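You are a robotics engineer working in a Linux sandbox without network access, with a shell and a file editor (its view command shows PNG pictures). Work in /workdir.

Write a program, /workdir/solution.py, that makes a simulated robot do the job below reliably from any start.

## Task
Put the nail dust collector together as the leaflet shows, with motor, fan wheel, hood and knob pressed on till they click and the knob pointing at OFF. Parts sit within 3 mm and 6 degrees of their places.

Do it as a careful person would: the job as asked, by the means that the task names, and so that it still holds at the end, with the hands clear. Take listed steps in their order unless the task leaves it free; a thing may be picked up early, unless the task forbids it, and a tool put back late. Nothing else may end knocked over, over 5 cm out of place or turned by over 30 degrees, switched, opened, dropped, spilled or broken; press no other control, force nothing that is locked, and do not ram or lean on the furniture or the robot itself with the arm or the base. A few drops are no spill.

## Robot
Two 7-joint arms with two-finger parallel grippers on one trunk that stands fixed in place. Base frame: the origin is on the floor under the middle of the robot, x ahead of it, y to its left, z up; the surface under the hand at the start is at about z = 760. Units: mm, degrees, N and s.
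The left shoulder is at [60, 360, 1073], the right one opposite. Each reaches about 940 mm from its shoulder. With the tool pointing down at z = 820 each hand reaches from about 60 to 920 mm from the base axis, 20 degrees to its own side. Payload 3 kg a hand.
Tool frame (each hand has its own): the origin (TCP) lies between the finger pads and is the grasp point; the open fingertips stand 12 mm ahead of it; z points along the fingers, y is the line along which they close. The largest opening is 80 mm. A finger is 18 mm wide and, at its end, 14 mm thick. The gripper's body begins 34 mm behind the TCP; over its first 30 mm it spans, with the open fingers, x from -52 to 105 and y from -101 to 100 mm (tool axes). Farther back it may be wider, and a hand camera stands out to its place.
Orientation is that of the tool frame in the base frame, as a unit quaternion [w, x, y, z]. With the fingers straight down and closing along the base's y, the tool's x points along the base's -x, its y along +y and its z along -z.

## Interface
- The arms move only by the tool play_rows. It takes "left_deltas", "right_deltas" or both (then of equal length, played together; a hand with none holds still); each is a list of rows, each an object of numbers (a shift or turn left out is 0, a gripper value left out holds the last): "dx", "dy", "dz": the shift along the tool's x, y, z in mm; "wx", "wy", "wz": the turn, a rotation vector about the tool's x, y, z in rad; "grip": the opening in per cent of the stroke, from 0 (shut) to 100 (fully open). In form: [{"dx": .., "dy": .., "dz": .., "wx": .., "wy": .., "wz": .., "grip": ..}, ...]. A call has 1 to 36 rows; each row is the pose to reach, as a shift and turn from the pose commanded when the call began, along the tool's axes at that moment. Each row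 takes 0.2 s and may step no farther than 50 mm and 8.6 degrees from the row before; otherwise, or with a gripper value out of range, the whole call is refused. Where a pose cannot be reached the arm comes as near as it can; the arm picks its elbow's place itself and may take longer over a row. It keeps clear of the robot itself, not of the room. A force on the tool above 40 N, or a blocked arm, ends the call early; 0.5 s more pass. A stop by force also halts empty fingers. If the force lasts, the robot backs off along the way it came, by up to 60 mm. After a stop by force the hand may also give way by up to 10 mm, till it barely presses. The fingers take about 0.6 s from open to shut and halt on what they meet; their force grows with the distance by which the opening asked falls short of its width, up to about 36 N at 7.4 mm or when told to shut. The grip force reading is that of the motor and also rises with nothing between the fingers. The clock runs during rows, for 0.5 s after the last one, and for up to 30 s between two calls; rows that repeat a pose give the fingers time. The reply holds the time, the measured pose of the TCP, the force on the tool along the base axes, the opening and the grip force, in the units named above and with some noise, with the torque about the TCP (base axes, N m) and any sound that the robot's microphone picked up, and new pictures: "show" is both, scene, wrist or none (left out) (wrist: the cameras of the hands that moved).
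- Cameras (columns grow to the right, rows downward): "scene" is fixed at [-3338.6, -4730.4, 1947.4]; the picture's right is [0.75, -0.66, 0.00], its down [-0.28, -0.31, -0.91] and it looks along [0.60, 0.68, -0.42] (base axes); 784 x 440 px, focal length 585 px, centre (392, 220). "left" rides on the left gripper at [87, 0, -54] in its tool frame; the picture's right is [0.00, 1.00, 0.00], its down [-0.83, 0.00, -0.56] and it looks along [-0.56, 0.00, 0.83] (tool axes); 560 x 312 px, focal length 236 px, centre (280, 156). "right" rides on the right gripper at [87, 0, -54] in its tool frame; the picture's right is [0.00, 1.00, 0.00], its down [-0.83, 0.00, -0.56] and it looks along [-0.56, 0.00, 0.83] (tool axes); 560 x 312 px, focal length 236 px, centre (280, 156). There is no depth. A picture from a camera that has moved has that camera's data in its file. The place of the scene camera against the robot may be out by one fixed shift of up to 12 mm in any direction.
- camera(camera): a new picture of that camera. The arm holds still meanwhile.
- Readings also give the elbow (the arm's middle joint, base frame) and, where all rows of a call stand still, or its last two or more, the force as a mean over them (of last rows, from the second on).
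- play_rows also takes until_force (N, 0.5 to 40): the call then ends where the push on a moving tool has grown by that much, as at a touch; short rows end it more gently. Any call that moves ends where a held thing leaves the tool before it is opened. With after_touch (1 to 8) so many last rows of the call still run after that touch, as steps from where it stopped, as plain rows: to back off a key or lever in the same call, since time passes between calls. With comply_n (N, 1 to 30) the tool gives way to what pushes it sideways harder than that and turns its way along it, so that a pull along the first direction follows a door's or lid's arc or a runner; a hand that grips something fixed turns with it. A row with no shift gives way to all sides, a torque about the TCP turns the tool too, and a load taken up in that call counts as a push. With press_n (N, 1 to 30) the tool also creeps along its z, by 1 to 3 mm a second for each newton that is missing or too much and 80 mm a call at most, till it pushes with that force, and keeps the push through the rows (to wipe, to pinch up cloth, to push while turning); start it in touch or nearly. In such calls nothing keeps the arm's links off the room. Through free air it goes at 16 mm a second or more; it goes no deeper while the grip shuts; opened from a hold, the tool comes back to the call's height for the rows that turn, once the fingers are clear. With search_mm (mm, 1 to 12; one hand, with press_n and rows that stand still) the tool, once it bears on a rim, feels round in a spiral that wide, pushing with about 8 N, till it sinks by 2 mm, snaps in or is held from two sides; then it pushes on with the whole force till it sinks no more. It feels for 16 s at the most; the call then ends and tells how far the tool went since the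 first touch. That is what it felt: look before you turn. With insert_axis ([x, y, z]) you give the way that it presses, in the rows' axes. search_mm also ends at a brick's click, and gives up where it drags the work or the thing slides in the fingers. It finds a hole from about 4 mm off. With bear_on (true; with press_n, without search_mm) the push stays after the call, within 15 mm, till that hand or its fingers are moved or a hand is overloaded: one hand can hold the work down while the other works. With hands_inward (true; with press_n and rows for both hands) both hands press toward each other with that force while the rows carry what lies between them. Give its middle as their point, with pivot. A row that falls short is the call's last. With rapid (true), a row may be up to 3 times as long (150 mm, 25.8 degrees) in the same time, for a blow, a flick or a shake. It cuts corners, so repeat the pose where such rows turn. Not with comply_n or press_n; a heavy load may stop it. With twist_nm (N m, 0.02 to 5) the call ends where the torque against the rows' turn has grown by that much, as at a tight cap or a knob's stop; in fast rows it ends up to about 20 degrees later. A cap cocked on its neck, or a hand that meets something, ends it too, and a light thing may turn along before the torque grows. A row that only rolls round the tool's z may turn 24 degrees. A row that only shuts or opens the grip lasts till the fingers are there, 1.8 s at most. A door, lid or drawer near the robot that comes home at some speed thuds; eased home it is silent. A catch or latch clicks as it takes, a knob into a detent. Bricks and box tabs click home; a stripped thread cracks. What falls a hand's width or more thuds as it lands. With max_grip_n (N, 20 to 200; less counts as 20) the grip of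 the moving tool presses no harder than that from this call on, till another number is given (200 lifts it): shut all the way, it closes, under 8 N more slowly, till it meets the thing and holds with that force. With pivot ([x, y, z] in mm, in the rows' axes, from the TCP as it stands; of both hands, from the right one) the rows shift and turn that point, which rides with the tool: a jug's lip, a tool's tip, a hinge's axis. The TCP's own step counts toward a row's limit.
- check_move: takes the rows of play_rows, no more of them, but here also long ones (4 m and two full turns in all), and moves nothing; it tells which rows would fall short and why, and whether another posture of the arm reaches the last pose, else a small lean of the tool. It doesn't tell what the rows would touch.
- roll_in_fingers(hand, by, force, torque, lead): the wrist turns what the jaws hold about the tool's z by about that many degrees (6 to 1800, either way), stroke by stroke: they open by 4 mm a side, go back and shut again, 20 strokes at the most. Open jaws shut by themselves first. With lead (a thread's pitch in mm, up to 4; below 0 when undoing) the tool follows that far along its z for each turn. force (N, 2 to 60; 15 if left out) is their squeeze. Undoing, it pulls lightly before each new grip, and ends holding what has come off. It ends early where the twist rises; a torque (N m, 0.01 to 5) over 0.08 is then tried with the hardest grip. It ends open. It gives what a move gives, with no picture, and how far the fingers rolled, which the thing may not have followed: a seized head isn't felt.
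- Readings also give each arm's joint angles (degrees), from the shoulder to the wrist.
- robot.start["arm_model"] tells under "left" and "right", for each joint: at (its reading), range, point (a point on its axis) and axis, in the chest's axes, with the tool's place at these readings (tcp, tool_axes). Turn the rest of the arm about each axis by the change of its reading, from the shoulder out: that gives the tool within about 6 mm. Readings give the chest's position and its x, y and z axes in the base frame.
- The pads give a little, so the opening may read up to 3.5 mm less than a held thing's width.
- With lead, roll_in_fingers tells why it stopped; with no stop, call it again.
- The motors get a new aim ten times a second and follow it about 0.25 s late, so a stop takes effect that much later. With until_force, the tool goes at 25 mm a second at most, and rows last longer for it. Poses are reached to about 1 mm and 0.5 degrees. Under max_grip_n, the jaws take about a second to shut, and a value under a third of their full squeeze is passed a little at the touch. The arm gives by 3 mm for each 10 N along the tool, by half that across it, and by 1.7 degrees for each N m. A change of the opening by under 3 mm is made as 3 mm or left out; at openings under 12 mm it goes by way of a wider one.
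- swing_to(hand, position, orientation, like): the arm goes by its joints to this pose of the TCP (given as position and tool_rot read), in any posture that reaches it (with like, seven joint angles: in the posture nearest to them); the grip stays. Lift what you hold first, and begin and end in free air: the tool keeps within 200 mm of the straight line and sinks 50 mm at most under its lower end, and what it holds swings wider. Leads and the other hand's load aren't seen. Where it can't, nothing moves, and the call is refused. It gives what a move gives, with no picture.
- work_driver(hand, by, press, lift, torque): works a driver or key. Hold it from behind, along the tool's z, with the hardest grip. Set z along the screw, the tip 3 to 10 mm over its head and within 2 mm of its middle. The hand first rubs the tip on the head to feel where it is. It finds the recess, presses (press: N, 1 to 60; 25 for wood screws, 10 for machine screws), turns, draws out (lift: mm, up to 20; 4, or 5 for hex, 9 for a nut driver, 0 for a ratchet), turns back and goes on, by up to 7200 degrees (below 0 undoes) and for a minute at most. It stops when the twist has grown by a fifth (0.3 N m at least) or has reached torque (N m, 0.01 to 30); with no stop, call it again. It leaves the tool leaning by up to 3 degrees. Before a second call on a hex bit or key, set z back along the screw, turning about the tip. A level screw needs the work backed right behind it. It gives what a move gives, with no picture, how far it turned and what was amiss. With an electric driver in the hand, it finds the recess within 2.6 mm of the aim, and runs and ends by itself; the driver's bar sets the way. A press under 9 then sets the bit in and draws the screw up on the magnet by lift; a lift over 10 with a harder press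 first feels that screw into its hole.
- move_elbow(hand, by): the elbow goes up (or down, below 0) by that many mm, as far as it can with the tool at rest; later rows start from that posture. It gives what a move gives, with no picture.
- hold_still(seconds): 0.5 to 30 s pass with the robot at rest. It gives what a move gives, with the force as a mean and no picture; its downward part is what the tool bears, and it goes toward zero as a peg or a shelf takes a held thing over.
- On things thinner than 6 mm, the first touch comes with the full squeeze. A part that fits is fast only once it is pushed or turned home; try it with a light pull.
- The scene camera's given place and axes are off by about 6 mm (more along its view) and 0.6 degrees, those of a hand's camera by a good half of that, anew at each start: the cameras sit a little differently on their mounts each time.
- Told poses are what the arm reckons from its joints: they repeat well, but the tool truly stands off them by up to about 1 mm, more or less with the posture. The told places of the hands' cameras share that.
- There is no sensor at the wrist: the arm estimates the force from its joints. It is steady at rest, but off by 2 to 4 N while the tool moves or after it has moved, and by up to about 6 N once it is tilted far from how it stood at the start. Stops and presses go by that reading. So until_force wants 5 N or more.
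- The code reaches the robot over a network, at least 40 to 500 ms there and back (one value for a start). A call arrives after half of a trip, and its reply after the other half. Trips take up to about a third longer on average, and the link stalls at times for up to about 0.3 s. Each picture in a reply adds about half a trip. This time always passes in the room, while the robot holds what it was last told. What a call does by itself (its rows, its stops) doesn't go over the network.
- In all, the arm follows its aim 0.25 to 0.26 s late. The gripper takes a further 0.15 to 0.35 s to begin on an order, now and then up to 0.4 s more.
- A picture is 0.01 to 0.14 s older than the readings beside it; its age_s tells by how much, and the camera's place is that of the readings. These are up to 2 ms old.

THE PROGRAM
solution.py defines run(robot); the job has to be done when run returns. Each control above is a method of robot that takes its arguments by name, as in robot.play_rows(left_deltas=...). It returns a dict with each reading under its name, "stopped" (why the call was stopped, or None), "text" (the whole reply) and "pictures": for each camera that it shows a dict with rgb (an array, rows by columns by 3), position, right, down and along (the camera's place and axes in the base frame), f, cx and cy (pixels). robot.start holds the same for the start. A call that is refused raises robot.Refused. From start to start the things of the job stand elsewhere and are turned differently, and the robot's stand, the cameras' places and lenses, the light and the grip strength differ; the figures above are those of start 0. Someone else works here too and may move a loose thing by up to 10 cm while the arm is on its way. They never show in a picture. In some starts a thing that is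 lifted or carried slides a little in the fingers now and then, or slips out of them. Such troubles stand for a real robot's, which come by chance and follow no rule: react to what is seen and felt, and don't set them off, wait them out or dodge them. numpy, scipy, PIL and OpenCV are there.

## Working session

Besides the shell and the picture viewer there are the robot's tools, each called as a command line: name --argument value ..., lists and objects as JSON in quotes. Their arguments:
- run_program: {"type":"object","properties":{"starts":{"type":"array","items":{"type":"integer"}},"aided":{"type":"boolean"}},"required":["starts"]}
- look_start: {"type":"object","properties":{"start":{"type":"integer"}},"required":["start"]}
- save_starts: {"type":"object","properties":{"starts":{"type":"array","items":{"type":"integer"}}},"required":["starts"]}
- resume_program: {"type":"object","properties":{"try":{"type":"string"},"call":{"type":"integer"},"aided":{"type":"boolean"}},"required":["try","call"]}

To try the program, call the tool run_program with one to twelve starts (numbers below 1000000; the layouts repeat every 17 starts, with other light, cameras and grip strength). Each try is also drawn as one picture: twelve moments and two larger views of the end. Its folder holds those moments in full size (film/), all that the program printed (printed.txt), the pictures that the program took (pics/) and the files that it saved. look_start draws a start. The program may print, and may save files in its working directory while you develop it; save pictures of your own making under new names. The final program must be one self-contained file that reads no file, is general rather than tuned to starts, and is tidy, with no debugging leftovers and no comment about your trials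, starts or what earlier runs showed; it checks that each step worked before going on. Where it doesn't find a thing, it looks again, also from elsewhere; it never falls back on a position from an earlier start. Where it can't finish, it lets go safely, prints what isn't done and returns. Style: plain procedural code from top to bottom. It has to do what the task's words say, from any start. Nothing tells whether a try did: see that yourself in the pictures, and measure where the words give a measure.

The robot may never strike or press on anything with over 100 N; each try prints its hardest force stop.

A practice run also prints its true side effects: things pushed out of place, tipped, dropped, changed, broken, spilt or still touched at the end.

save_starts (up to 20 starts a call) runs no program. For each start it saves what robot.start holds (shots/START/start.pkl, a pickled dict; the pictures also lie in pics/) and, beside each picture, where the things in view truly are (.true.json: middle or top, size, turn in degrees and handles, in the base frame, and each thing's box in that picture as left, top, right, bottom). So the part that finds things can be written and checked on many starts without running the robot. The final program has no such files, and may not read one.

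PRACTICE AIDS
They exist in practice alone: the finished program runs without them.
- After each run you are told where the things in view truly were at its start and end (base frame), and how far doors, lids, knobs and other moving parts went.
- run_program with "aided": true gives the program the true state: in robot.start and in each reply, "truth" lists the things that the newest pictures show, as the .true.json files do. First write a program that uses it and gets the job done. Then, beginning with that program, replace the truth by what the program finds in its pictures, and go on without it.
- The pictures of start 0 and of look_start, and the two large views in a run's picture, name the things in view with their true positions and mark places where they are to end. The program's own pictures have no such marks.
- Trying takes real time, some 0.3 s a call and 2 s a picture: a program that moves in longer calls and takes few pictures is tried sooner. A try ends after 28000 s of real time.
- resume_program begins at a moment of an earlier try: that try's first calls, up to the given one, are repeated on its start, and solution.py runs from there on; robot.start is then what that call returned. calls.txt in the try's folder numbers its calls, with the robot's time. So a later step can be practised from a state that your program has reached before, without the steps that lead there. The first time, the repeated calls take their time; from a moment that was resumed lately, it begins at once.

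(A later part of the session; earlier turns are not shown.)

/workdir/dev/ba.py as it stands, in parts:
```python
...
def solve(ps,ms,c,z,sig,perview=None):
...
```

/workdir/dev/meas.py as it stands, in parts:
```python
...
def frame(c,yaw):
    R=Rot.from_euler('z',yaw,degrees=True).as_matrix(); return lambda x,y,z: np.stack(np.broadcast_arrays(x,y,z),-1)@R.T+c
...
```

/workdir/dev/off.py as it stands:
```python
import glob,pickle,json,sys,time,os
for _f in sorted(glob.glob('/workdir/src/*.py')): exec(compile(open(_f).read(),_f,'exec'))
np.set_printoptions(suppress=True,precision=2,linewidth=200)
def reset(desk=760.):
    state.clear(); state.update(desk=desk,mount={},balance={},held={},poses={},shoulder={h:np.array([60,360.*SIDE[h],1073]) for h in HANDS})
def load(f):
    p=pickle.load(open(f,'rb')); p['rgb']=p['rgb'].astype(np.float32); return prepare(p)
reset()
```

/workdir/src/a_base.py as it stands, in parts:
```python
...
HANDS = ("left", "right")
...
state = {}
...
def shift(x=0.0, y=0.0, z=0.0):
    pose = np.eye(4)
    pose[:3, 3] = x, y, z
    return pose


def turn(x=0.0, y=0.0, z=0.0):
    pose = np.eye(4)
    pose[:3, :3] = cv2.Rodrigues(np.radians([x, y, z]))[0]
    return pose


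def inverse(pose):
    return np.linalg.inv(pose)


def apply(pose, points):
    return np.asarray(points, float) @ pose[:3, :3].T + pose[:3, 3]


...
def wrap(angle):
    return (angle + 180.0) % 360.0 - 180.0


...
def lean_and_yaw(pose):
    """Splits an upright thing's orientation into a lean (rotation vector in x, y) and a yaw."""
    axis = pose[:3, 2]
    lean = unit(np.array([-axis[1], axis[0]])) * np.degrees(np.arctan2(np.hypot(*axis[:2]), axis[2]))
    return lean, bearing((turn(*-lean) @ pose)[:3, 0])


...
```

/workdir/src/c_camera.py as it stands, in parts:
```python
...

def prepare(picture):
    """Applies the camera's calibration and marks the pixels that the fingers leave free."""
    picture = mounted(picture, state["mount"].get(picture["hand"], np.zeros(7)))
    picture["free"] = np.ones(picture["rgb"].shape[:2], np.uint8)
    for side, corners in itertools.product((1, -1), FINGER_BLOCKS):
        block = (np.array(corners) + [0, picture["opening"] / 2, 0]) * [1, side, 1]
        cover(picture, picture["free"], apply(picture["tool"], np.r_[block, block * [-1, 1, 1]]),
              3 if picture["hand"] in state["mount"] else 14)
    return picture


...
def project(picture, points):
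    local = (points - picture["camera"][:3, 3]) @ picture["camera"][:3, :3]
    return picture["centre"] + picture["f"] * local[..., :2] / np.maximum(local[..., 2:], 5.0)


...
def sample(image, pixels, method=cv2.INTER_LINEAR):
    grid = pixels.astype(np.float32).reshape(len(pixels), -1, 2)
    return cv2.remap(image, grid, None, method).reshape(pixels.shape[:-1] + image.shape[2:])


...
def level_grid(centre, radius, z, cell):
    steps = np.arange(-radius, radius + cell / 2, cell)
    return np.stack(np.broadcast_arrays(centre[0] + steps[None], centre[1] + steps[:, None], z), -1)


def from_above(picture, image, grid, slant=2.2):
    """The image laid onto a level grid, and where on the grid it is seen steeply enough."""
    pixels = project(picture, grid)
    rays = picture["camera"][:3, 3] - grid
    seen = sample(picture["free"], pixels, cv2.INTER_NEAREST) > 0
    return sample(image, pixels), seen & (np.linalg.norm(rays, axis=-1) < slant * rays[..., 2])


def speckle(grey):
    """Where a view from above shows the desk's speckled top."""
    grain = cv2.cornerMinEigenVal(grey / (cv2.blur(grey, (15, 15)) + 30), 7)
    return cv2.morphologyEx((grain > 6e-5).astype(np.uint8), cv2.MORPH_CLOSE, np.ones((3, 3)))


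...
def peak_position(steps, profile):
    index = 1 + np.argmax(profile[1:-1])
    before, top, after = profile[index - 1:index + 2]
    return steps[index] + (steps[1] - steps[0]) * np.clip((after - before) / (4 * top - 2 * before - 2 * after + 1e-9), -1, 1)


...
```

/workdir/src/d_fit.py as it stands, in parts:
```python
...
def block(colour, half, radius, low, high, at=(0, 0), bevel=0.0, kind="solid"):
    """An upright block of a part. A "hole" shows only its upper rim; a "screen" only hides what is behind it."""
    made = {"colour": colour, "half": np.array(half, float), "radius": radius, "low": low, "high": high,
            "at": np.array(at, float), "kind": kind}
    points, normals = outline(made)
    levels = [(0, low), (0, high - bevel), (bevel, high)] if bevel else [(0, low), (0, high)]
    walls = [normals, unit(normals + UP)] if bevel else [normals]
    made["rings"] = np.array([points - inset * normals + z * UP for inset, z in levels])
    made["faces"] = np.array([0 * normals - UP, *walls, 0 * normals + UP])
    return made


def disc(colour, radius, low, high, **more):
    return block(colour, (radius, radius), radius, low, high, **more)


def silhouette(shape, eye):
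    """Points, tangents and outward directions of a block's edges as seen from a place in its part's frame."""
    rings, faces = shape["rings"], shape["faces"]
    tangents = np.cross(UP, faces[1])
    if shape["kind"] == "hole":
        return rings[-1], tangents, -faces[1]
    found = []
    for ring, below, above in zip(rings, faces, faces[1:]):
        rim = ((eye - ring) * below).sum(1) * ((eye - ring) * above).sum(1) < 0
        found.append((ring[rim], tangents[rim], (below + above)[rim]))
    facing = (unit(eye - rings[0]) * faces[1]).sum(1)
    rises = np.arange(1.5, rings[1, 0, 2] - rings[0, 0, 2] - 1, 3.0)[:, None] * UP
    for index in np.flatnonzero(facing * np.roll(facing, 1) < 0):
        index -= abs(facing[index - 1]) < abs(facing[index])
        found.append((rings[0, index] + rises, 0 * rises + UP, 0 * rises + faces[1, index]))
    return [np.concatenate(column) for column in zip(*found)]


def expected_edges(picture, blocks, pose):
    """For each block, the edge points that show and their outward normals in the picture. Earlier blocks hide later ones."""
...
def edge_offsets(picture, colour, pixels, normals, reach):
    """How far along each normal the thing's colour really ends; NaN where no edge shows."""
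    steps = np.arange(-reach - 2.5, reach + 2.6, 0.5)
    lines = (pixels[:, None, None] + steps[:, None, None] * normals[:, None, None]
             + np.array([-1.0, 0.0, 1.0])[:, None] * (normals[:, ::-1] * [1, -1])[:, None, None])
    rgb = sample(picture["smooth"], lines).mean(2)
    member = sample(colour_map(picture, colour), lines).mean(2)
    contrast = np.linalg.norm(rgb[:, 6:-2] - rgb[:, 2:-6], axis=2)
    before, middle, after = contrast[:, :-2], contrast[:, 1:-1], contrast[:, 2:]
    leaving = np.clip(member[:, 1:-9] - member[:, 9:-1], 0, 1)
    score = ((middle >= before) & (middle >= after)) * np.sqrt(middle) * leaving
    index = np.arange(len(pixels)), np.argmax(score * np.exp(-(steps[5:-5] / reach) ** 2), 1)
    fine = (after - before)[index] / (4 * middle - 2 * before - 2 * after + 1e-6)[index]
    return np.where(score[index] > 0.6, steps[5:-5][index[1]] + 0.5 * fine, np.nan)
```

```bash
cd /workdir; cat >> src/d_fit.py <<'E'
def nudged(pose, step, axes):
    """The pose shifted and turned by six small values, along and about the axes of another frame."""
    return axes @ shift(*step[:3]) @ turn(*step[3:]) @ inverse(axes) @ pose


def fit_pose(blocks, pictures, guess, slack, axes=None, reaches=(7, 5, 3, 2, 2)):
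    """Pulls a shape onto the edges in the pictures. Slack says how far off the guess may be along each of the axes.

    Gives the pose and, for each picture, the share of its edges that were found in place.
    """
    axes = guess if axes is None else axes
    step = np.zeros(6)
    for reach in reaches:
        pose = nudged(guess, step, axes)
        variants = [nudged(guess, step + 0.01 * way, axes) for way in np.eye(6)]
        slopes, offsets, owners = [np.zeros((0, 6))], [np.zeros(0)], []
        for index, picture in enumerate(pictures):
            for colour, points, pixels, normals in expected_edges(picture, blocks, pose):
                offsets.append(edge_offsets(picture, colour, pixels, normals, reach))
                slopes.append(np.array([((project(picture, apply(variant, points)) - pixels) * normals).sum(1)
                                        for variant in variants]).T / 0.01)
                owners += [index] * len(points)
        slopes, offsets = np.concatenate(slopes), np.nan_to_num(np.concatenate(offsets), nan=1e4)
        change = np.zeros(6)
        for scale in np.geomspace(reach / 2, reach / 6, 5):
            weighted = slopes.T / (1 + ((offsets - slopes @ change) / scale) ** 2) ** 1.5
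            change = np.linalg.solve(weighted @ slopes + np.diag(1 / np.square(slack)),
                                     weighted @ offsets - step / np.square(slack))
        step += change
    in_place = np.bincount(owners, np.abs(offsets - slopes @ change) < 0.9, len(pictures))
    return nudged(guess, step, axes), in_place / np.maximum(np.bincount(owners, minlength=len(pictures)), 15)


def ramp(values, start, end):
    return np.clip((values - start) / (end - start), 0, 1)


def colour_map(picture, colour):
    """How much each pixel looks like one of the colours that tell the things apart."""
    if colour not in picture["maps"]:
        red, green, blue = np.moveaxis(np.log(picture["smooth"] + 15), 2, 0)
        light = np.log(picture["smooth"].mean(2) + 15)
        grey = ramp(np.hypot(red - green, blue - green), 0.24, 0.13)
        recipes = {
            "darker": lambda: -light / 0.4,
            "lighter": lambda: light / 0.3,
            "bluer": lambda: (blue - red) / 0.4,
            "orange": lambda: ramp(red - blue, 0.3, 1.0) * ramp(green - blue, 0.1, 0.35),
            "brass": lambda: ramp(green - blue, 0.04, 0.2) * ramp(red - blue, -0.1, 0.1),
            "red": lambda: cv2.dilate(ramp(red - green, 0.05, 0.2), np.ones((5, 5))),
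            "pink": lambda: ramp(red - green, 0.04, 0.15) * ramp(red - green, 0.55, 0.4) * ramp(blue - green, -0.2, -0.08),
            "blue": lambda: ramp(blue - red, 0.25, 0.5) * ramp(blue - green, 0.06, 0.14),
            "board": lambda: ramp(blue - red, 0.1, 0.2) * ramp(light, 4.4, 4.7),
            "black": lambda: ramp(light, 4.9, 4.5) * ramp(np.abs(blue - green), 0.35, 0.2) * ramp(red - green, 0.3, 0.1),
            "paper": lambda: ramp(blue - green, 0.06, 0.0) * grey * ramp(light, 5.3, 5.0),
            "steel": lambda: grey * ramp(light, 4.4, 4.7),
            "white": lambda: grey * ramp(light, 4.8, 5.15),
            "plain": lambda: ramp(np.sqrt(np.abs(cv2.cornerMinEigenVal(light, 3))), 0.016, 0.006),
            "plain steel": lambda: colour_map(picture, "steel") * colour_map(picture, "plain"),
            "plain white": lambda: colour_map(picture, "white") * colour_map(picture, "plain"),
        }
        picture["maps"][colour] = recipes[colour]().astype(np.float32)
    return picture["maps"][colour]


def footprint_distance(points, half, radius):
    """Signed distance in the plane from a rounded rectangle."""
    beyond = np.abs(points[..., :2]) - half + radius
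    return np.linalg.norm(np.maximum(beyond, 0), axis=-1) + np.minimum(beyond.max(-1), 0) - radius


def patch(colour, share, z, half, radius=0.0, at=(0, 0), band=99.0):
    """A level area, or a band along its border, that has a colour: the share runs from a poor match to a full one."""
    return {"colour": colour, "share": share, "z": z, "half": half, "radius": radius, "at": at, "band": band}


def patch_mask(area, points):
    inside = -footprint_distance(points[..., :2] - area["at"], area["half"], area["radius"])
    return (inside >= 0) & (inside <= area["band"])


def colour_match(kind, picture, pose):
    """How well the picture's colours fit a thing at that pose, from 0 to 1."""
    match = 1.0
    for area in LOOKS[kind]:
        points = level_grid(area["at"], max(area["half"]), area["z"], 1.5)
        pixels = project(picture, apply(pose, points[patch_mask(area, points)]))
        seen = sample(picture["free"], pixels, cv2.INTER_NEAREST) > 0
        share = sample(colour_map(picture, area["colour"]), pixels)[seen].sum() / max(seen.sum(), 1)
        match *= ramp(share, *area["share"]) if seen.mean() > 0.2 else 0.5
    return match


def likely_poses(kind, picture, centre, radius, count):
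    """Level poses near a place at which the picture has a thing's pattern of colours, the best first."""
    size = max(max(np.abs(area["at"]) + area["half"]) for area in LOOKS[kind])
    cell = 2.0 if size < 40 else 4.0
    z = state["desk"] + RESTING_HEIGHT[kind]
    local = level_grid((0, 0), cell * int(1.3 * size / cell), 0.0, cell)
    layers = []
    for area in LOOKS[kind]:
        member, seen = from_above(picture, colour_map(picture, area["colour"]), level_grid(centre, radius, z + area["z"], cell))
        layers.append(np.where(seen, member, np.float32(np.mean(area["share"]))))
    yaws = np.arange(0, TURNS_TO_TRY[kind], 7.5)
    scores = np.ones((len(yaws),) + layers[0].shape, np.float32)
    for (index, yaw), (area, layer) in itertools.product(enumerate(yaws), list(zip(LOOKS[kind], layers))):
        kernel = patch_mask(area, apply(turn(z=-yaw), local)).astype(np.float32)
        share = cv2.filter2D(layer, -1, kernel / kernel.sum(), borderType=cv2.BORDER_CONSTANT)
        scores[index] *= np.tanh(np.maximum((share - area["share"][0]) / (area["share"][1] - area["share"][0]), 0))
    grid, poses = level_grid(centre, radius, z, cell), []
    while len(poses) < count and scores.max() > 0.03:
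        index, row, column = np.unravel_index(scores.argmax(), scores.shape)
        poses.append(shift(*grid[row, column]) @ turn(z=yaws[index]))
        near = np.linalg.norm(grid - grid[row, column], axis=-1) < 25
        scores[(np.abs(wrap(yaws - yaws[index])) < 40)[:, None, None] & near] = 0
    return poses


def turned_to_mark(picture, knob):
    """The knob's pose, turned so that its -y runs along the white mark."""
    yaws = np.arange(-184.0, 185.0, 2.0)
    lines = np.array([apply(knob @ turn(z=yaw), [(x, -y, 16) for x in (-1, 0, 1) for y in range(3, 11)]) for yaw in yaws])
    return knob @ turn(z=peak_position(yaws, sample(colour_map(picture, "lighter"), project(picture, lines)).mean(1)))


def search(kind, pictures, centre, radius):
    """Poses at which the pictures show a thing of that kind, with a score from 0 to 1, the best first."""
    found = []
    for picture in pictures:
        for guess in likely_poses(kind, picture, centre, radius, 4):
            if kind == "knob":
                guess = turned_to_mark(picture, fit_pose(SHAPES[kind][1:], [picture], guess, RESTING_SLACK[kind])[0])
            pose, edges = fit_pose(SHAPES[kind], [picture], guess, RESTING_SLACK[kind])
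            found.append((edges[0] * colour_match(kind, picture, pose), pose))
    return sorted(found, key=lambda each: -each[0])


E
python3 - <<'E'
s=open('/workdir/src/d_fit.py').read()
s=s.replace('''    member = sample(colour_map(picture, colour), lines).mean(2)
''','').replace('''    leaving = np.clip(member[:, 1:-9] - member[:, 9:-1], 0, 1)
''','''    leaving = 0.2
    if colour != "any":
        member = sample(colour_map(picture, colour), lines).mean(2)
        leaving = np.clip(member[:, 1:-9] - member[:, 9:-1], 0, 1)
''')
s=s.replace('''    if shape["kind"] == "hole":
        return rings[-1], tangents, -faces[1]
''','''    if shape["kind"] in ("hole", "top"):
        return rings[-1], tangents, faces[1] * (1 if shape["kind"] == "top" else -1)
''').replace('A "hole" shows only its upper rim','Of a "hole" or a "top" only the upper rim counts')
open('/workdir/src/d_fit.py','w').write(s)
s=open('/workdir/src/c_camera.py').read()
s=s.replace('''    picture["free"] = np.ones(''','''    picture["smooth"] = cv2.GaussianBlur(picture["rgb"] * colour_gains(picture), (0, 0), 0.7)
    picture["maps"] = {}
    picture["free"] = np.ones(''').replace('''def prepare(picture):
    """Applies the camera's calibration and marks''','''def colour_gains(picture):
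    """Gains that make the speckled desk a neutral mid grey; the camera's last ones where too little of it shows."""
    desk = cv2.erode(speckle(cv2.GaussianBlur(picture["rgb"].mean(2), (0, 0), 0.8)), np.ones((13, 13))) > 0
    if desk.sum() > 4000:
        state["balance"][picture["hand"]] = 160 / picture["rgb"][desk].mean(0)
    return state["balance"].get(picture["hand"], np.float32(1.1))


def prepare(picture):
    """Applies the camera's calibration and colour balance and marks''')
open('/workdir/src/c_camera.py','w').write(s)
E
cat > src/e_parts.py <<'E'
# ---------------------------------------------------------------- the parts

# A part's origin is the middle of its underside. The housing's lies under the motor's seat, with x toward
# the controls and y from OFF toward MAX.
WELL = np.array([59.0, 49.0, 70.0])
SEAT_RING = [dict(disc("darker", 18.5, 8, 14, kind="hole"), window=WELL), dict(disc("darker", 22.9, 8, 14), window=WELL)]
SHAPES = {
    "housing": [block("any", (4, 2.5), 0.5, 66, 76, at=(96, -16), kind="screen"),
                block("any", (64, 54), 2, 66, 70, kind="screen"),
                disc("darker", 2.4, 66, 66.2, at=(96, -37), kind="top"),
                disc("darker", 2.6, 66, 66.2, at=(96, 44), kind="top"),
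                block("lighter", (100, 70), 14, 0, 66, at=(22, 0), bevel=2)],
    "motor": [disc("any", 3, 22.5, 34, bevel=0.6), disc("any", 17.5, 22, 22.3, kind="top"),
              disc("any", 18, 15, 22, kind="screen"), disc("brass", 18, 7, 15), disc("any", 18, 0, 7, kind="screen")],
    "wheel": [disc("any", 11, 3, 21, bevel=0.7), disc("orange", 43, 0, 2.8)],
    "guard": [block("any", (7, 45.5), 1.5, 3, 15, bevel=1), block("darker", (60.4, 50.4), 3, 0, 3)],
    "filter": [block("lighter", (22.8, 46.8), 0.5, 0, 22, kind="hole"), block("bluer", (25.9, 49.9), 2, 0, 22)],
    "hood": [block("any", (54, 14), 11, 19, 35.4, at=(0, -40), bevel=3.8), block("pink", (68, 58), 3.5, 0, 19)],
    "knob": [block("lighter", (1.8, 5.8), 0.2, 16, 16.4, at=(0, -6.2), kind="top"), disc("darker", 13.9, 0, 16, bevel=1)],
}
LOOKS = {
    "housing": [patch("plain white", (0.3, 0.7), 66, (24, 64), at=(93, 0)),
                patch("plain white", (0.1, 0.6), 66, (97, 67), 12, at=(22, 0), band=10),
                patch("plain white", (0.9, 0.45), 66, (112, 82), 22, at=(22, 0), band=8),
                patch("red", (0.0, 0.3), 66, (5, 5), at=(96, -37))],
    "motor": [patch("steel", (0.5, 0.9), 22, (15, 15), 15), patch("plain", (0.1, 0.6), 22, (15, 15), 15),
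              patch("plain steel", (0.7, 0.2), 22, (27, 27), 27, band=6), patch("brass", (0.0, 0.12), 11, (20, 20), 20, band=4)],
    "wheel": [patch("orange", (0.5, 0.95), 5, (41, 41), 41), patch("orange", (0.6, 0.1), 5, (56, 56), 56, band=8)],
    "guard": [patch("black", (0.4, 0.85), 3, (59, 49)), patch("black", (0.4, 0.9), 3, (59, 49), band=6),
              patch("black", (0.8, 0.3), 3, (73, 63), band=9)],
    "filter": [patch("paper", (0.4, 0.85), 21, (20, 44)), patch("blue", (0.15, 0.6), 22, (27, 51), band=4)],
    "hood": [patch("pink", (0.3, 0.8), 19, (66, 38), at=(0, 18)), patch("pink", (0.7, 0.15), 35, (48, 10), at=(0, -40)),
             patch("pink", (0.8, 0.35), 15, (83, 73), band=10)],
    "knob": [patch("black", (0.35, 0.7), 16, (13, 13), 13), patch("black", (0.6, 0.2), 9, (27, 27), 27, band=6),
             patch("steel", (0.0, 0.08), 16, (11, 11), 11)],
}
TURNS_TO_TRY = {"housing": 360, "motor": 1, "wheel": 1, "guard": 180, "filter": 180, "hood": 360, "knob": 1}
RESTING_HEIGHT = {"housing": 0, "motor": 6, "wheel": 6, "guard": 10, "filter": 6, "hood": 6, "knob": 6}
RESTING_SLACK = {kind: (10, 10, 2, 2, 2, 10) for kind in SHAPES} | {"housing": (10, 10, 0.5, 0.02, 0.02, 10)}


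E
cat > dev/t9.py <<'E'
exec(open('/workdir/dev/off.py').read())
NM={'housing':('dust collector h',38),'motor':('fan motor',17),'wheel':('fan wheel',10.5),'guard':('fan guard',7.5),'filter':('filter',11),'hood':('grille',17.5),'knob':('speed',8.2)}
def err(kind,pose,T):
    c=apply(pose,[21.5 if kind=='housing' else 0,0,NM[kind][1]]); ts=[t for k,t in T.items() if k.startswith(NM[kind][0])]
    t=min(ts,key=lambda t:np.linalg.norm(c-t['centre'])); per=dict(motor=1e-3,wheel=1e-3,guard=180,filter=180).get(kind,360)
    return c-t['centre'],(lean_and_yaw(pose)[1]-t['yaw']+per/2)%per-per/2,t
if __name__=='__main__':
  kinds=sys.argv[2:] or list(NM); R={k:[] for k in kinds}; tm={k:0 for k in kinds}; n=0
  for d in sorted(glob.glob('runs/00[68]*')):
    reset(); M=pickle.load(open(d+'/mounts.pk','rb')); T=json.load(open(d+'/truth.json'))
    if sys.argv[1]!='s?': state['mount']={h:M[h][0] for h in HANDS}; state['desk']=M['left'][1]
    for f in sorted(glob.glob(d+f'/{sys.argv[1]}.pkl')):
        p=load(f); n+=1
        for k in kinds:
            t0=time.time(); F=search(k,[p],p['tool'][:3,3],450 if p['tool'][2,3]>930 else 260); tm[k]+=time.time()-t0
            good=[s for s,P in F if np.linalg.norm(err(k,P,T)[0][:2])<12 and abs(err(k,P,T)[1])<12]; bad=[(s,P) for s,P in F if s not in good]
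            vis=any(sample(p['free'],project(p,apply(shift(*t['centre'])@turn(z=t['yaw']),np.array([(1,1,1),(1,-1,1),(-1,1,1),(-1,-1,1),(0,0,1)])*t['size']/2)),0).all() and np.linalg.norm(p['camera'][:3,3]-t['centre'])<1.6*(p['camera'][2,3]-t['centre'][2]) for kk,t in T.items() if kk.startswith(NM[k][0]))
            R[k].append((f[14:-4],max(good+[0]) if vis else None,bad[0][0] if bad else 0,np.r_[err(k,bad[0][1],T)[0][:2],err(k,bad[0][1],T)[1]].round().tolist() if bad else 0))
  for k,r in R.items():
    g=sorted((round(float(x[1]),2),x[0]) for x in r if x[1] is not None); b=sorted([(round(float(x[2]),2),x[0],x[3]) for x in r],reverse=True)
    print(k,round(tm[k]/n,2),len(g),'true',np.percentile([x[0] for x in g],[10,50,90]),g[:4],'\n    false',b[:4])
E
export OMP_NUM_THREADS=1 OPENBLAS_NUM_THREADS=1; python3 dev/t9.py 's?' > out/1.txt & python3 dev/t9.py '????*' ; wait; cat out/1.txt
```

```text
housing 0.64 5 true [0.56 0.86 0.94] [(0.46, '18/s0'), (0.71, '17/s0'), (0.86, '29/s1'), (0.93, '19/s1')] 
    false [(0.36, '29/s1', [15.0, 5.0, -6.0]), (0.34, '20/s0', [-5.0, -13.0, -9.0]), (0.22, '21/s1', [9.0, -13.0, -9.0]), (0.22, '18/s0', [-112.0, 512.0, -37.0])]
motor 0.15 9 true [0.   0.   0.09] [(0.0, '17/s0'), (0.0, '18/s0'), (0.0, '19/s0'), (0.0, '19/s1')] 
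    false [(0.37, '29/s0', [48.0, 285.0, 0.0]), (0.37, '18/s0', [50.0, -109.0, -0.0]), (0.36, '29/s1', [60.0, -147.0, 0.0]), (0.36, '21/s0', [199.0, 411.0, -0.0])]
wheel 0.05 6 true [0.86 0.94 0.96] [(0.82, '19/s0'), (0.91, '18/s0'), (0.92, '17/s1'), (0.95, '20/s0')] 
    false [(0.0, '29/s1', [-27.0, -463.0, -0.0]), (0.0, '29/s0', [-105.0, 559.0, -0.0]), (0.0, '27/s1', [399.0, -642.0, -0.0]), (0.0, '27/s0', [431.0, -498.0, -0.0])]
guard 0.4 5 true [0.   0.   0.82] [(0.0, '18/s0'), (0.0, '21/s0'), (0.0, '22/s0'), (0.8, '17/s0')] 
    false [(0.74, '27/s0', [8.0, -448.0, -78.0]), (0.53, '21/s1', [-182.0, 153.0, 89.0]), (0.38, '18/s0', [-212.0, 8.0, 85.0]), (0.36, '17/s0', [12.0, -8.0, 87.0])]
filter 0.24 11 true [0.   0.72 0.77] [(0.0, '18/s0'), (0.0, '20/s0'), (0.0, '27/s1'), (0.52, '18/s1')] 
    false [(0.62, '29/s1', [22.0, 24.0, 89.0]), (0.47, '21/s1', [-19.0, 11.0, -1.0]), (0.37, '27/s0', [26.0, -23.0, 0.0]), (0.3, '17/s1', [19.0, -12.0, 0.0])]
hood 0.37 6 true [0.79 0.83 0.92] [(0.77, '29/s1'), (0.81, '22/s1'), (0.83, '19/s1'), (0.83, '27/s0')] 
    false [(0.63, '17/s1', [0.0, 33.0, 179.0]), (0.56, '29/s1', [37.0, 13.0, 180.0]), (0.55, '27/s0', [17.0, -34.0, -180.0]), (0.47, '20/s1', [-16.0, 49.0, -84.0])]
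knob 0.14 8 true [0.   0.74 0.99] [(0.0, '17/s1'), (0.0, '21/s0'), (0.48, '19/s0'), (0.73, '20/s0')] 
    false [(0.41, '27/s1', [415.0, -1139.0, -6.0]), (0.38, '29/s1', [-13.0, -611.0, 79.0]), (0.35, '29/s0', [91.0, 147.0, 12.0]), (0.35, '22/s1', [178.0, -829.0, -35.0])]Traceback (most recent call last):
  File "/workdir/dev/t9.py", line 21, in <module>
    print(k,round(tm[k]/n,2),len(g),'true',np.percentile([x[0] for x in g],[10,50,90]),g[:4],'\n    false',b[:4])
                                           ~~~~~~~~~~~~~^^^^^^^^^^^^^^^^^^^^^^^^^^^^^^
    return _quantile_unchecked(
        a, q, axis, out, overwrite_input, method, keepdims, weights)
    return _ureduce(a,
                    func=_quantile_ureduce_func,
    ...<5 lines>...
                    overwrite_input=overwrite_input,
                    method=method)
    r = func(a, **kwargs)
    result = _quantile(arr,
                       quantiles=q,
    ...<2 lines>...
                       out=out,
                       weights=wgt)
    slices_having_nans = np.isnan(arr[-1, ...])
                                  ~~~^^^^^^^^^
IndexError: index -1 is out of bounds for axis 0 with size 0
```

```bash
cd /workdir && ls && ls src dev runs out | head -100 && for f in src/a_base.py src/a_const.py src/b_motion.py src/c_camera.py; do echo "#### $f"; cat $f; done
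```

```text
dev
out
pics
runs
shots
solution.py
src
start0
dev:
ba.py
col.py
devlib.py
e1.py
e2.py
e3.py
e4.py
e5.py
lib0.py
meas.py
mont.py
off.py
shape.py
survey.py
t5.py
t6.py
t7.py
t8.py
t9.py

out:
1.txt
a.png
b.png
c.png
cal6.pkl
sheet0.png
sheet1.png
sheet2.png

runs:
002_start1
003_start12
004_start6
005_start6
006_start17
007_start6
008_start18
008_start19
008_start20
008_start21
008_start22
008_start27
008_start29

src:
a_base.py
a_const.py
b_motion.py
c_camera.py
d_fit.py
e_parts.py
#### src/a_base.py
"""Assembles the nail dust collector: motor, fan wheel, guard, two filters, hood, knob.

Lengths are in mm, angles in degrees, forces in N. A pose is a 4x4 matrix in the base frame.
"""
import itertools

import cv2
import numpy as np
from scipy.optimize import least_squares
from scipy.spatial.transform import Rotation

HANDS = ("left", "right")
SIDE = {"left": 1, "right": -1}
UP = np.array([0.0, 0.0, 1.0])
FINGERS_DOWN = np.diag([-1.0, 1.0, -1.0, 1.0])
ROW_KEYS = ("dx", "dy", "dz", "wx", "wy", "wz")
STROKE = 80.0
NOMINAL_DESK = 760.0

# What the program knows at the moment; filled in by run().
state = {}


# ---------------------------------------------------------------- poses

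def shift(x=0.0, y=0.0, z=0.0):
    pose = np.eye(4)
    pose[:3, 3] = x, y, z
    return pose


def turn(x=0.0, y=0.0, z=0.0):
    pose = np.eye(4)
    pose[:3, :3] = cv2.Rodrigues(np.radians([x, y, z]))[0]
    return pose


def inverse(pose):
    return np.linalg.inv(pose)


def apply(pose, points):
    return np.asarray(points, float) @ pose[:3, :3].T + pose[:3, 3]


def unit(vectors):
    return vectors / np.maximum(np.linalg.norm(vectors, axis=-1, keepdims=True), 1e-9)


def wrap(angle):
    return (angle + 180.0) % 360.0 - 180.0


def bearing(vector):
    return np.degrees(np.arctan2(vector[1], vector[0]))


def rotation_vector(pose):
    return Rotation.from_matrix(pose[:3, :3]).as_rotvec(degrees=True)


def lean_and_yaw(pose):
    """Splits an upright thing's orientation into a lean (rotation vector in x, y) and a yaw."""
    axis = pose[:3, 2]
    lean = unit(np.array([-axis[1], axis[0]])) * np.degrees(np.arctan2(np.hypot(*axis[:2]), axis[2]))
    return lean, bearing((turn(*-lean) @ pose)[:3, 0])


def distance(one, other):
    return np.linalg.norm(one[:3, 3] - other[:3, 3])


def angle_between(one, other):
    return np.linalg.norm(rotation_vector(inverse(one) @ other))


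#### src/a_const.py
WRIST_BEHIND_TCP = 207.0
WRIST_ASIDE = 88.0
MAX_STRETCH = 706.0
MAX_ROLL = 150.0
FINGER_BLOCKS = ([(9, 0, 12), (9, 14, 12), (9, 0, -7), (9, 14, -7)],
                 [(9, 6, -7), (9, 14, -7), (11, 10, -25), (11, 26, -25), (11, 10, -36), (11, 27, -36)])
PAD_CORNER = np.array([8.7, 9.45, 9.5])
#### src/b_motion.py
# ---------------------------------------------------------------- moving the arms

def command(name, **arguments):
    reply = getattr(state["robot"], name)(**arguments)
    state["readings"].update(reply)
    return reply


def reading(hand, name):
    return np.array(state["readings"][hand + "_" + name], float)


def tool_pose(hand):
    pose = shift(*reading(hand, "position"))
    pose[:3, :3] = Rotation.from_quat(np.roll(reading(hand, "tool_rot"), -1)).as_matrix()
    return pose


def stretch(hand, tool):
    """Distance from shoulder to wrist that a tool pose calls for."""
    offset = apply(inverse(tool), state["shoulder"][hand]) + [0, 0, WRIST_BEHIND_TCP]
    return np.hypot(np.hypot(*offset[:2]) - WRIST_ASIDE, offset[2])


def middle_yaw(hand, position):
    """The tool's yaw at which the last joint stands in the middle of its range."""
    return bearing(position - state["shoulder"][hand]) - 45.0 * SIDE[hand]


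def wrist_roll(hand, tool):
    return wrap(lean_and_yaw(tool @ FINGERS_DOWN)[1] - middle_yaw(hand, tool[:3, 3]))


def reachable(hand, tool):
    return stretch(hand, tool) < MAX_STRETCH and abs(wrist_roll(hand, tool)) < MAX_ROLL


def path_coordinates(hand, tool):
    """Position, lean and yaw, with the yaw unwound so that paths keep within the last joint's range."""
    yaw = middle_yaw(hand, tool[:3, 3]) + wrist_roll(hand, tool)
    return np.r_[tool[:3, 3], lean_and_yaw(tool @ FINGERS_DOWN)[0], yaw]


def row_to(start, goal):
    step = inverse(start) @ goal
    return dict(zip(ROW_KEYS, map(float, np.r_[step[:3, 3], np.radians(rotation_vector(step))])))


def play(hand, rows, **options):
    return command("play_rows", **{hand + "_deltas": rows}, **options)


def move(hand, *goals, step=40.0, opening=None, **options):
    """Takes the tool through the poses on straight lines; tells whether it got there unhindered."""
    corners = [path_coordinates(hand, pose) for pose in (tool_pose(hand), *goals)]
    path = []
    for here, there in zip(corners, corners[1:]):
        way = there - here
        count = int(max(np.linalg.norm(way[:3]) / step, np.linalg.norm(way[3:]) / 7.0)) + 1
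        path += [here + way * (index + 1) / count for index in range(count)]
    path.append(path[-1])
    for first in range(0, len(path), 36):
        start = tool_pose(hand)
        rows = [row_to(start, shift(*at[:3]) @ turn(*at[3:5]) @ turn(z=at[5]) @ FINGERS_DOWN)
                for at in path[first:first + 36]]
        if opening is not None:
            rows[0]["grip"] = 100.0 * opening / STROKE
        if play(hand, rows, **options)["stopped"]:
            return False
    return distance(tool_pose(hand), goals[-1]) < 5.0


def set_opening(hand, opening, **options):
    return play(hand, [{"grip": 100.0 * min(opening, STROKE) / STROKE}] * 3, **options)


def at_height(tool, height):
    return shift(z=state["desk"] + height - tool[2, 3]) @ tool


#### src/c_camera.py
# ---------------------------------------------------------------- cameras

def make_picture(hand, raw):
    told = shift(*raw["position"])
    told[:3, :3] = Rotation.from_matrix(np.c_[raw["right"], raw["down"], raw["along"]]).as_matrix()
    picture = {"hand": hand, "rgb": np.asarray(raw["rgb"], np.float32), "told": told, "told_f": raw["f"],
               "centre": np.array([raw["cx"], raw["cy"]]) - 0.5,
               "tool": tool_pose(hand), "opening": float(reading(hand, "width"))}
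    return prepare(picture)


def mounted(picture, mount):
    """The picture with its camera corrected by a shift, a turn and a change of focal length in per cent."""
    return dict(picture, camera=picture["told"] @ shift(*mount[:3]) @ turn(*mount[3:6]),
                f=picture["told_f"] * (1 + mount[6] / 100))


def colour_gains(picture):
    """Gains that make the speckled desk a neutral mid grey; the camera's last ones where too little of it shows."""
    desk = cv2.erode(speckle(cv2.GaussianBlur(picture["rgb"].mean(2), (0, 0), 0.8)), np.ones((13, 13))) > 0
    if desk.sum() > 4000:
        state["balance"][picture["hand"]] = 160 / picture["rgb"][desk].mean(0)
    return state["balance"].get(picture["hand"], np.float32(1.1))


def prepare(picture):
    """Applies the camera's calibration and colour balance and marks the pixels that the fingers leave free."""
    picture = mounted(picture, state["mount"].get(picture["hand"], np.zeros(7)))
    picture["smooth"] = cv2.GaussianBlur(picture["rgb"] * colour_gains(picture), (0, 0), 0.7)
    picture["maps"] = {}
    picture["free"] = np.ones(picture["rgb"].shape[:2], np.uint8)
    for side, corners in itertools.product((1, -1), FINGER_BLOCKS):
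        block = (np.array(corners) + [0, picture["opening"] / 2, 0]) * [1, side, 1]
        cover(picture, picture["free"], apply(picture["tool"], np.r_[block, block * [-1, 1, 1]]),
              3 if picture["hand"] in state["mount"] else 14)
    return picture


def take_picture(hand):
    return make_picture(hand, state["robot"].camera(camera=hand)["pictures"][hand])


def project(picture, points):
    local = (points - picture["camera"][:3, 3]) @ picture["camera"][:3, :3]
    return picture["centre"] + picture["f"] * local[..., :2] / np.maximum(local[..., 2:], 5.0)


def onto_plane(picture, pixels, z):
    eye = picture["camera"][:3, 3]
    rays = np.c_[(pixels - picture["centre"]) / picture["f"], np.ones(len(pixels))] @ picture["camera"][:3, :3].T
    return eye + rays * (z - eye[2]) / rays[:, 2:]


def sample(image, pixels, method=cv2.INTER_LINEAR):
    grid = pixels.astype(np.float32).reshape(len(pixels), -1, 2)
    return cv2.remap(image, grid, None, method).reshape(pixels.shape[:-1] + image.shape[2:])


def cover(picture, mask, points, margin):
    """Clears the mask where the convex body with these corners shows."""
    hull = cv2.convexHull(np.round(project(picture, points)).astype(np.int32))
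    cv2.fillConvexPoly(mask, hull, 0)
    cv2.polylines(mask, [hull], True, 0, 2 * margin)


def level_grid(centre, radius, z, cell):
    steps = np.arange(-radius, radius + cell / 2, cell)
    return np.stack(np.broadcast_arrays(centre[0] + steps[None], centre[1] + steps[:, None], z), -1)


def from_above(picture, image, grid, slant=2.2):
    """The image laid onto a level grid, and where on the grid it is seen steeply enough."""
    pixels = project(picture, grid)
    rays = picture["camera"][:3, 3] - grid
    seen = sample(picture["free"], pixels, cv2.INTER_NEAREST) > 0
    return sample(image, pixels), seen & (np.linalg.norm(rays, axis=-1) < slant * rays[..., 2])


def speckle(grey):
    """Where a view from above shows the desk's speckled top."""
    grain = cv2.cornerMinEigenVal(grey / (cv2.blur(grey, (15, 15)) + 30), 7)
    return cv2.morphologyEx((grain > 6e-5).astype(np.uint8), cv2.MORPH_CLOSE, np.ones((3, 3)))


def patch_offset(one, other, row, column, half, reach):
    """How far a patch of one map lies shifted in the other, or None without a clear match."""
    wide = half + reach
    score = cv2.matchTemplate(other[row - wide:row + wide + 1, column - wide:column + wide + 1],
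                              one[row - half:row + half + 1, column - half:column + half + 1], cv2.TM_CCOEFF_NORMED)
    _, best, _, (u, v) = cv2.minMaxLoc(score)
    if best < 0.7 or min(u, v) == 0 or max(u, v) == 2 * reach:
        return None
    near = score[v - 1:v + 2, u - 1:u + 2]
    slope = np.array([near[1, 2] - near[1, 0], near[2, 1] - near[0, 1]]) / 2
    mixed = (near[2, 2] + near[0, 0] - near[2, 0] - near[0, 2]) / 4
    bend = np.array([[near[1, 2] + near[1, 0] - 2 * best, mixed], [mixed, near[2, 1] + near[0, 1] - 2 * best]])
    if np.linalg.eigvalsh(bend).max() > -0.04:
        return None
    return np.array([u, v]) - reach - np.linalg.solve(bend, slope)


def speckle_matches(pictures, centre, desk, reach):
    """Pixels at which pairs of pictures show the same spots of the desk."""
    half = 11
    grid = level_grid(centre, 330, desk, 1.0)
    maps, usable = [], []
    for picture in pictures:
        grey, seen = from_above(picture, picture["rgb"].mean(2), grid, 1.9)
        maps.append(cv2.GaussianBlur(grey, (0, 0), 1.0))
        usable.append(cv2.erode(speckle(maps[-1]) & seen, np.ones((2 * half + 1,) * 2)))
    matches = []
    for one, other in itertools.combinations(range(len(pictures)), 2):
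        spots = np.argwhere((usable[one] & usable[other])[48:-48:14, 48:-48:14]) * 14 + 48
        pairs = []
        for row, column in spots[::len(spots) // 90 + 1]:
            offset = patch_offset(maps[one], maps[other], row, column, half, reach)
            if offset is not None:
                pairs.append([grid[row, column], grid[row, column] + np.r_[offset, 0]])
        if len(pairs) > 5:
            pairs = np.array(pairs)
            matches.append((one, other, project(pictures[one], pairs[:, 0]), project(pictures[other], pairs[:, 1])))
    return matches


def peak_position(steps, profile):
    index = 1 + np.argmax(profile[1:-1])
    before, top, after = profile[index - 1:index + 2]
    return steps[index] + (steps[1] - steps[0]) * np.clip((after - before) / (4 * top - 2 * before - 2 * after + 1e-9), -1, 1)


def pad_corners(picture):
    """The outer, lower corner of each finger pad's face."""
    corner = PAD_CORNER + [0, picture["opening"] / 2, 0]
    return np.array([corner, corner * [1, -1, 1]])


def pad_pixels(pictures):
    """Where those two corners show in this camera."""
    picture = pictures[0]
    grey = cv2.GaussianBlur(np.median([each["rgb"].mean(2) for each in pictures], 0), (0, 0), 1.0)
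    steps, along = np.arange(-4.5, 4.6, 0.15), np.arange(2.5, 7.0, 0.25)
    corners = pad_corners(picture)
    for corner in corners:
        outward = np.array([0, np.sign(corner[1]), 0])
        for across, edge in ((outward, -2 * UP), (UP, -outward), (outward, -1.5 * UP)):
            patch = corner + steps[:, None, None] * across + along[None, :, None] * edge
            profile = sample(grey, project(picture, apply(picture["tool"], patch)), cv2.INTER_CUBIC).mean(1)
            corner += across * peak_position(steps[2:-2], profile[4:] - profile[:-4])
    return project(picture, apply(picture["tool"], corners))


def mount_misfit(values, pictures, matches, pads):
    """Values: the mount's seven corrections, the desk's height, and a small error of each arm pose."""
    errors = values[8:].reshape(-1, 6)
    views = [mounted(picture, values[:7] + np.r_[error, 0]) for picture, error in zip(pictures, errors)]
    misses = np.concatenate([project(views[other], onto_plane(views[one], here, values[7])) - there
                             for one, other, here, there in matches])
    misses /= 0.25 * (1 + (misses ** 2).sum(1, keepdims=True) / 0.04) ** 0.3
    expected = np.mean([project(mounted(each, values), apply(each["tool"], pad_corners(each))) for each in pictures], 0)
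    pad_misses = [] if pads is None else (expected - pads).ravel() / 0.3
    return np.r_[misses.ravel(), pad_misses, values[:7] / [3, 3, 3, 0.4, 0.4, 0.4, 0.1],
                 (errors / [0.15, 0.15, 0.15, 0.03, 0.03, 0.03]).ravel()]


def solve_mount(pictures, centre):
    """The camera's true seat on the hand and the desk's height, or None if the desk was seen too little."""
    values = np.r_[np.zeros(7), state["desk"], np.zeros(6 * len(pictures))]
    pads = None
    for reach in (20, 4):
        matches = speckle_matches([mounted(picture, values) for picture in pictures], centre, values[7], reach)
        if len(matches) < 6:
            return None
        values = least_squares(mount_misfit, values, args=(pictures, matches, pads), max_nfev=20, x_scale="jac").x
        pads = pad_pixels([mounted(picture, values) for picture in pictures])
    return values[:7], values[7]
```

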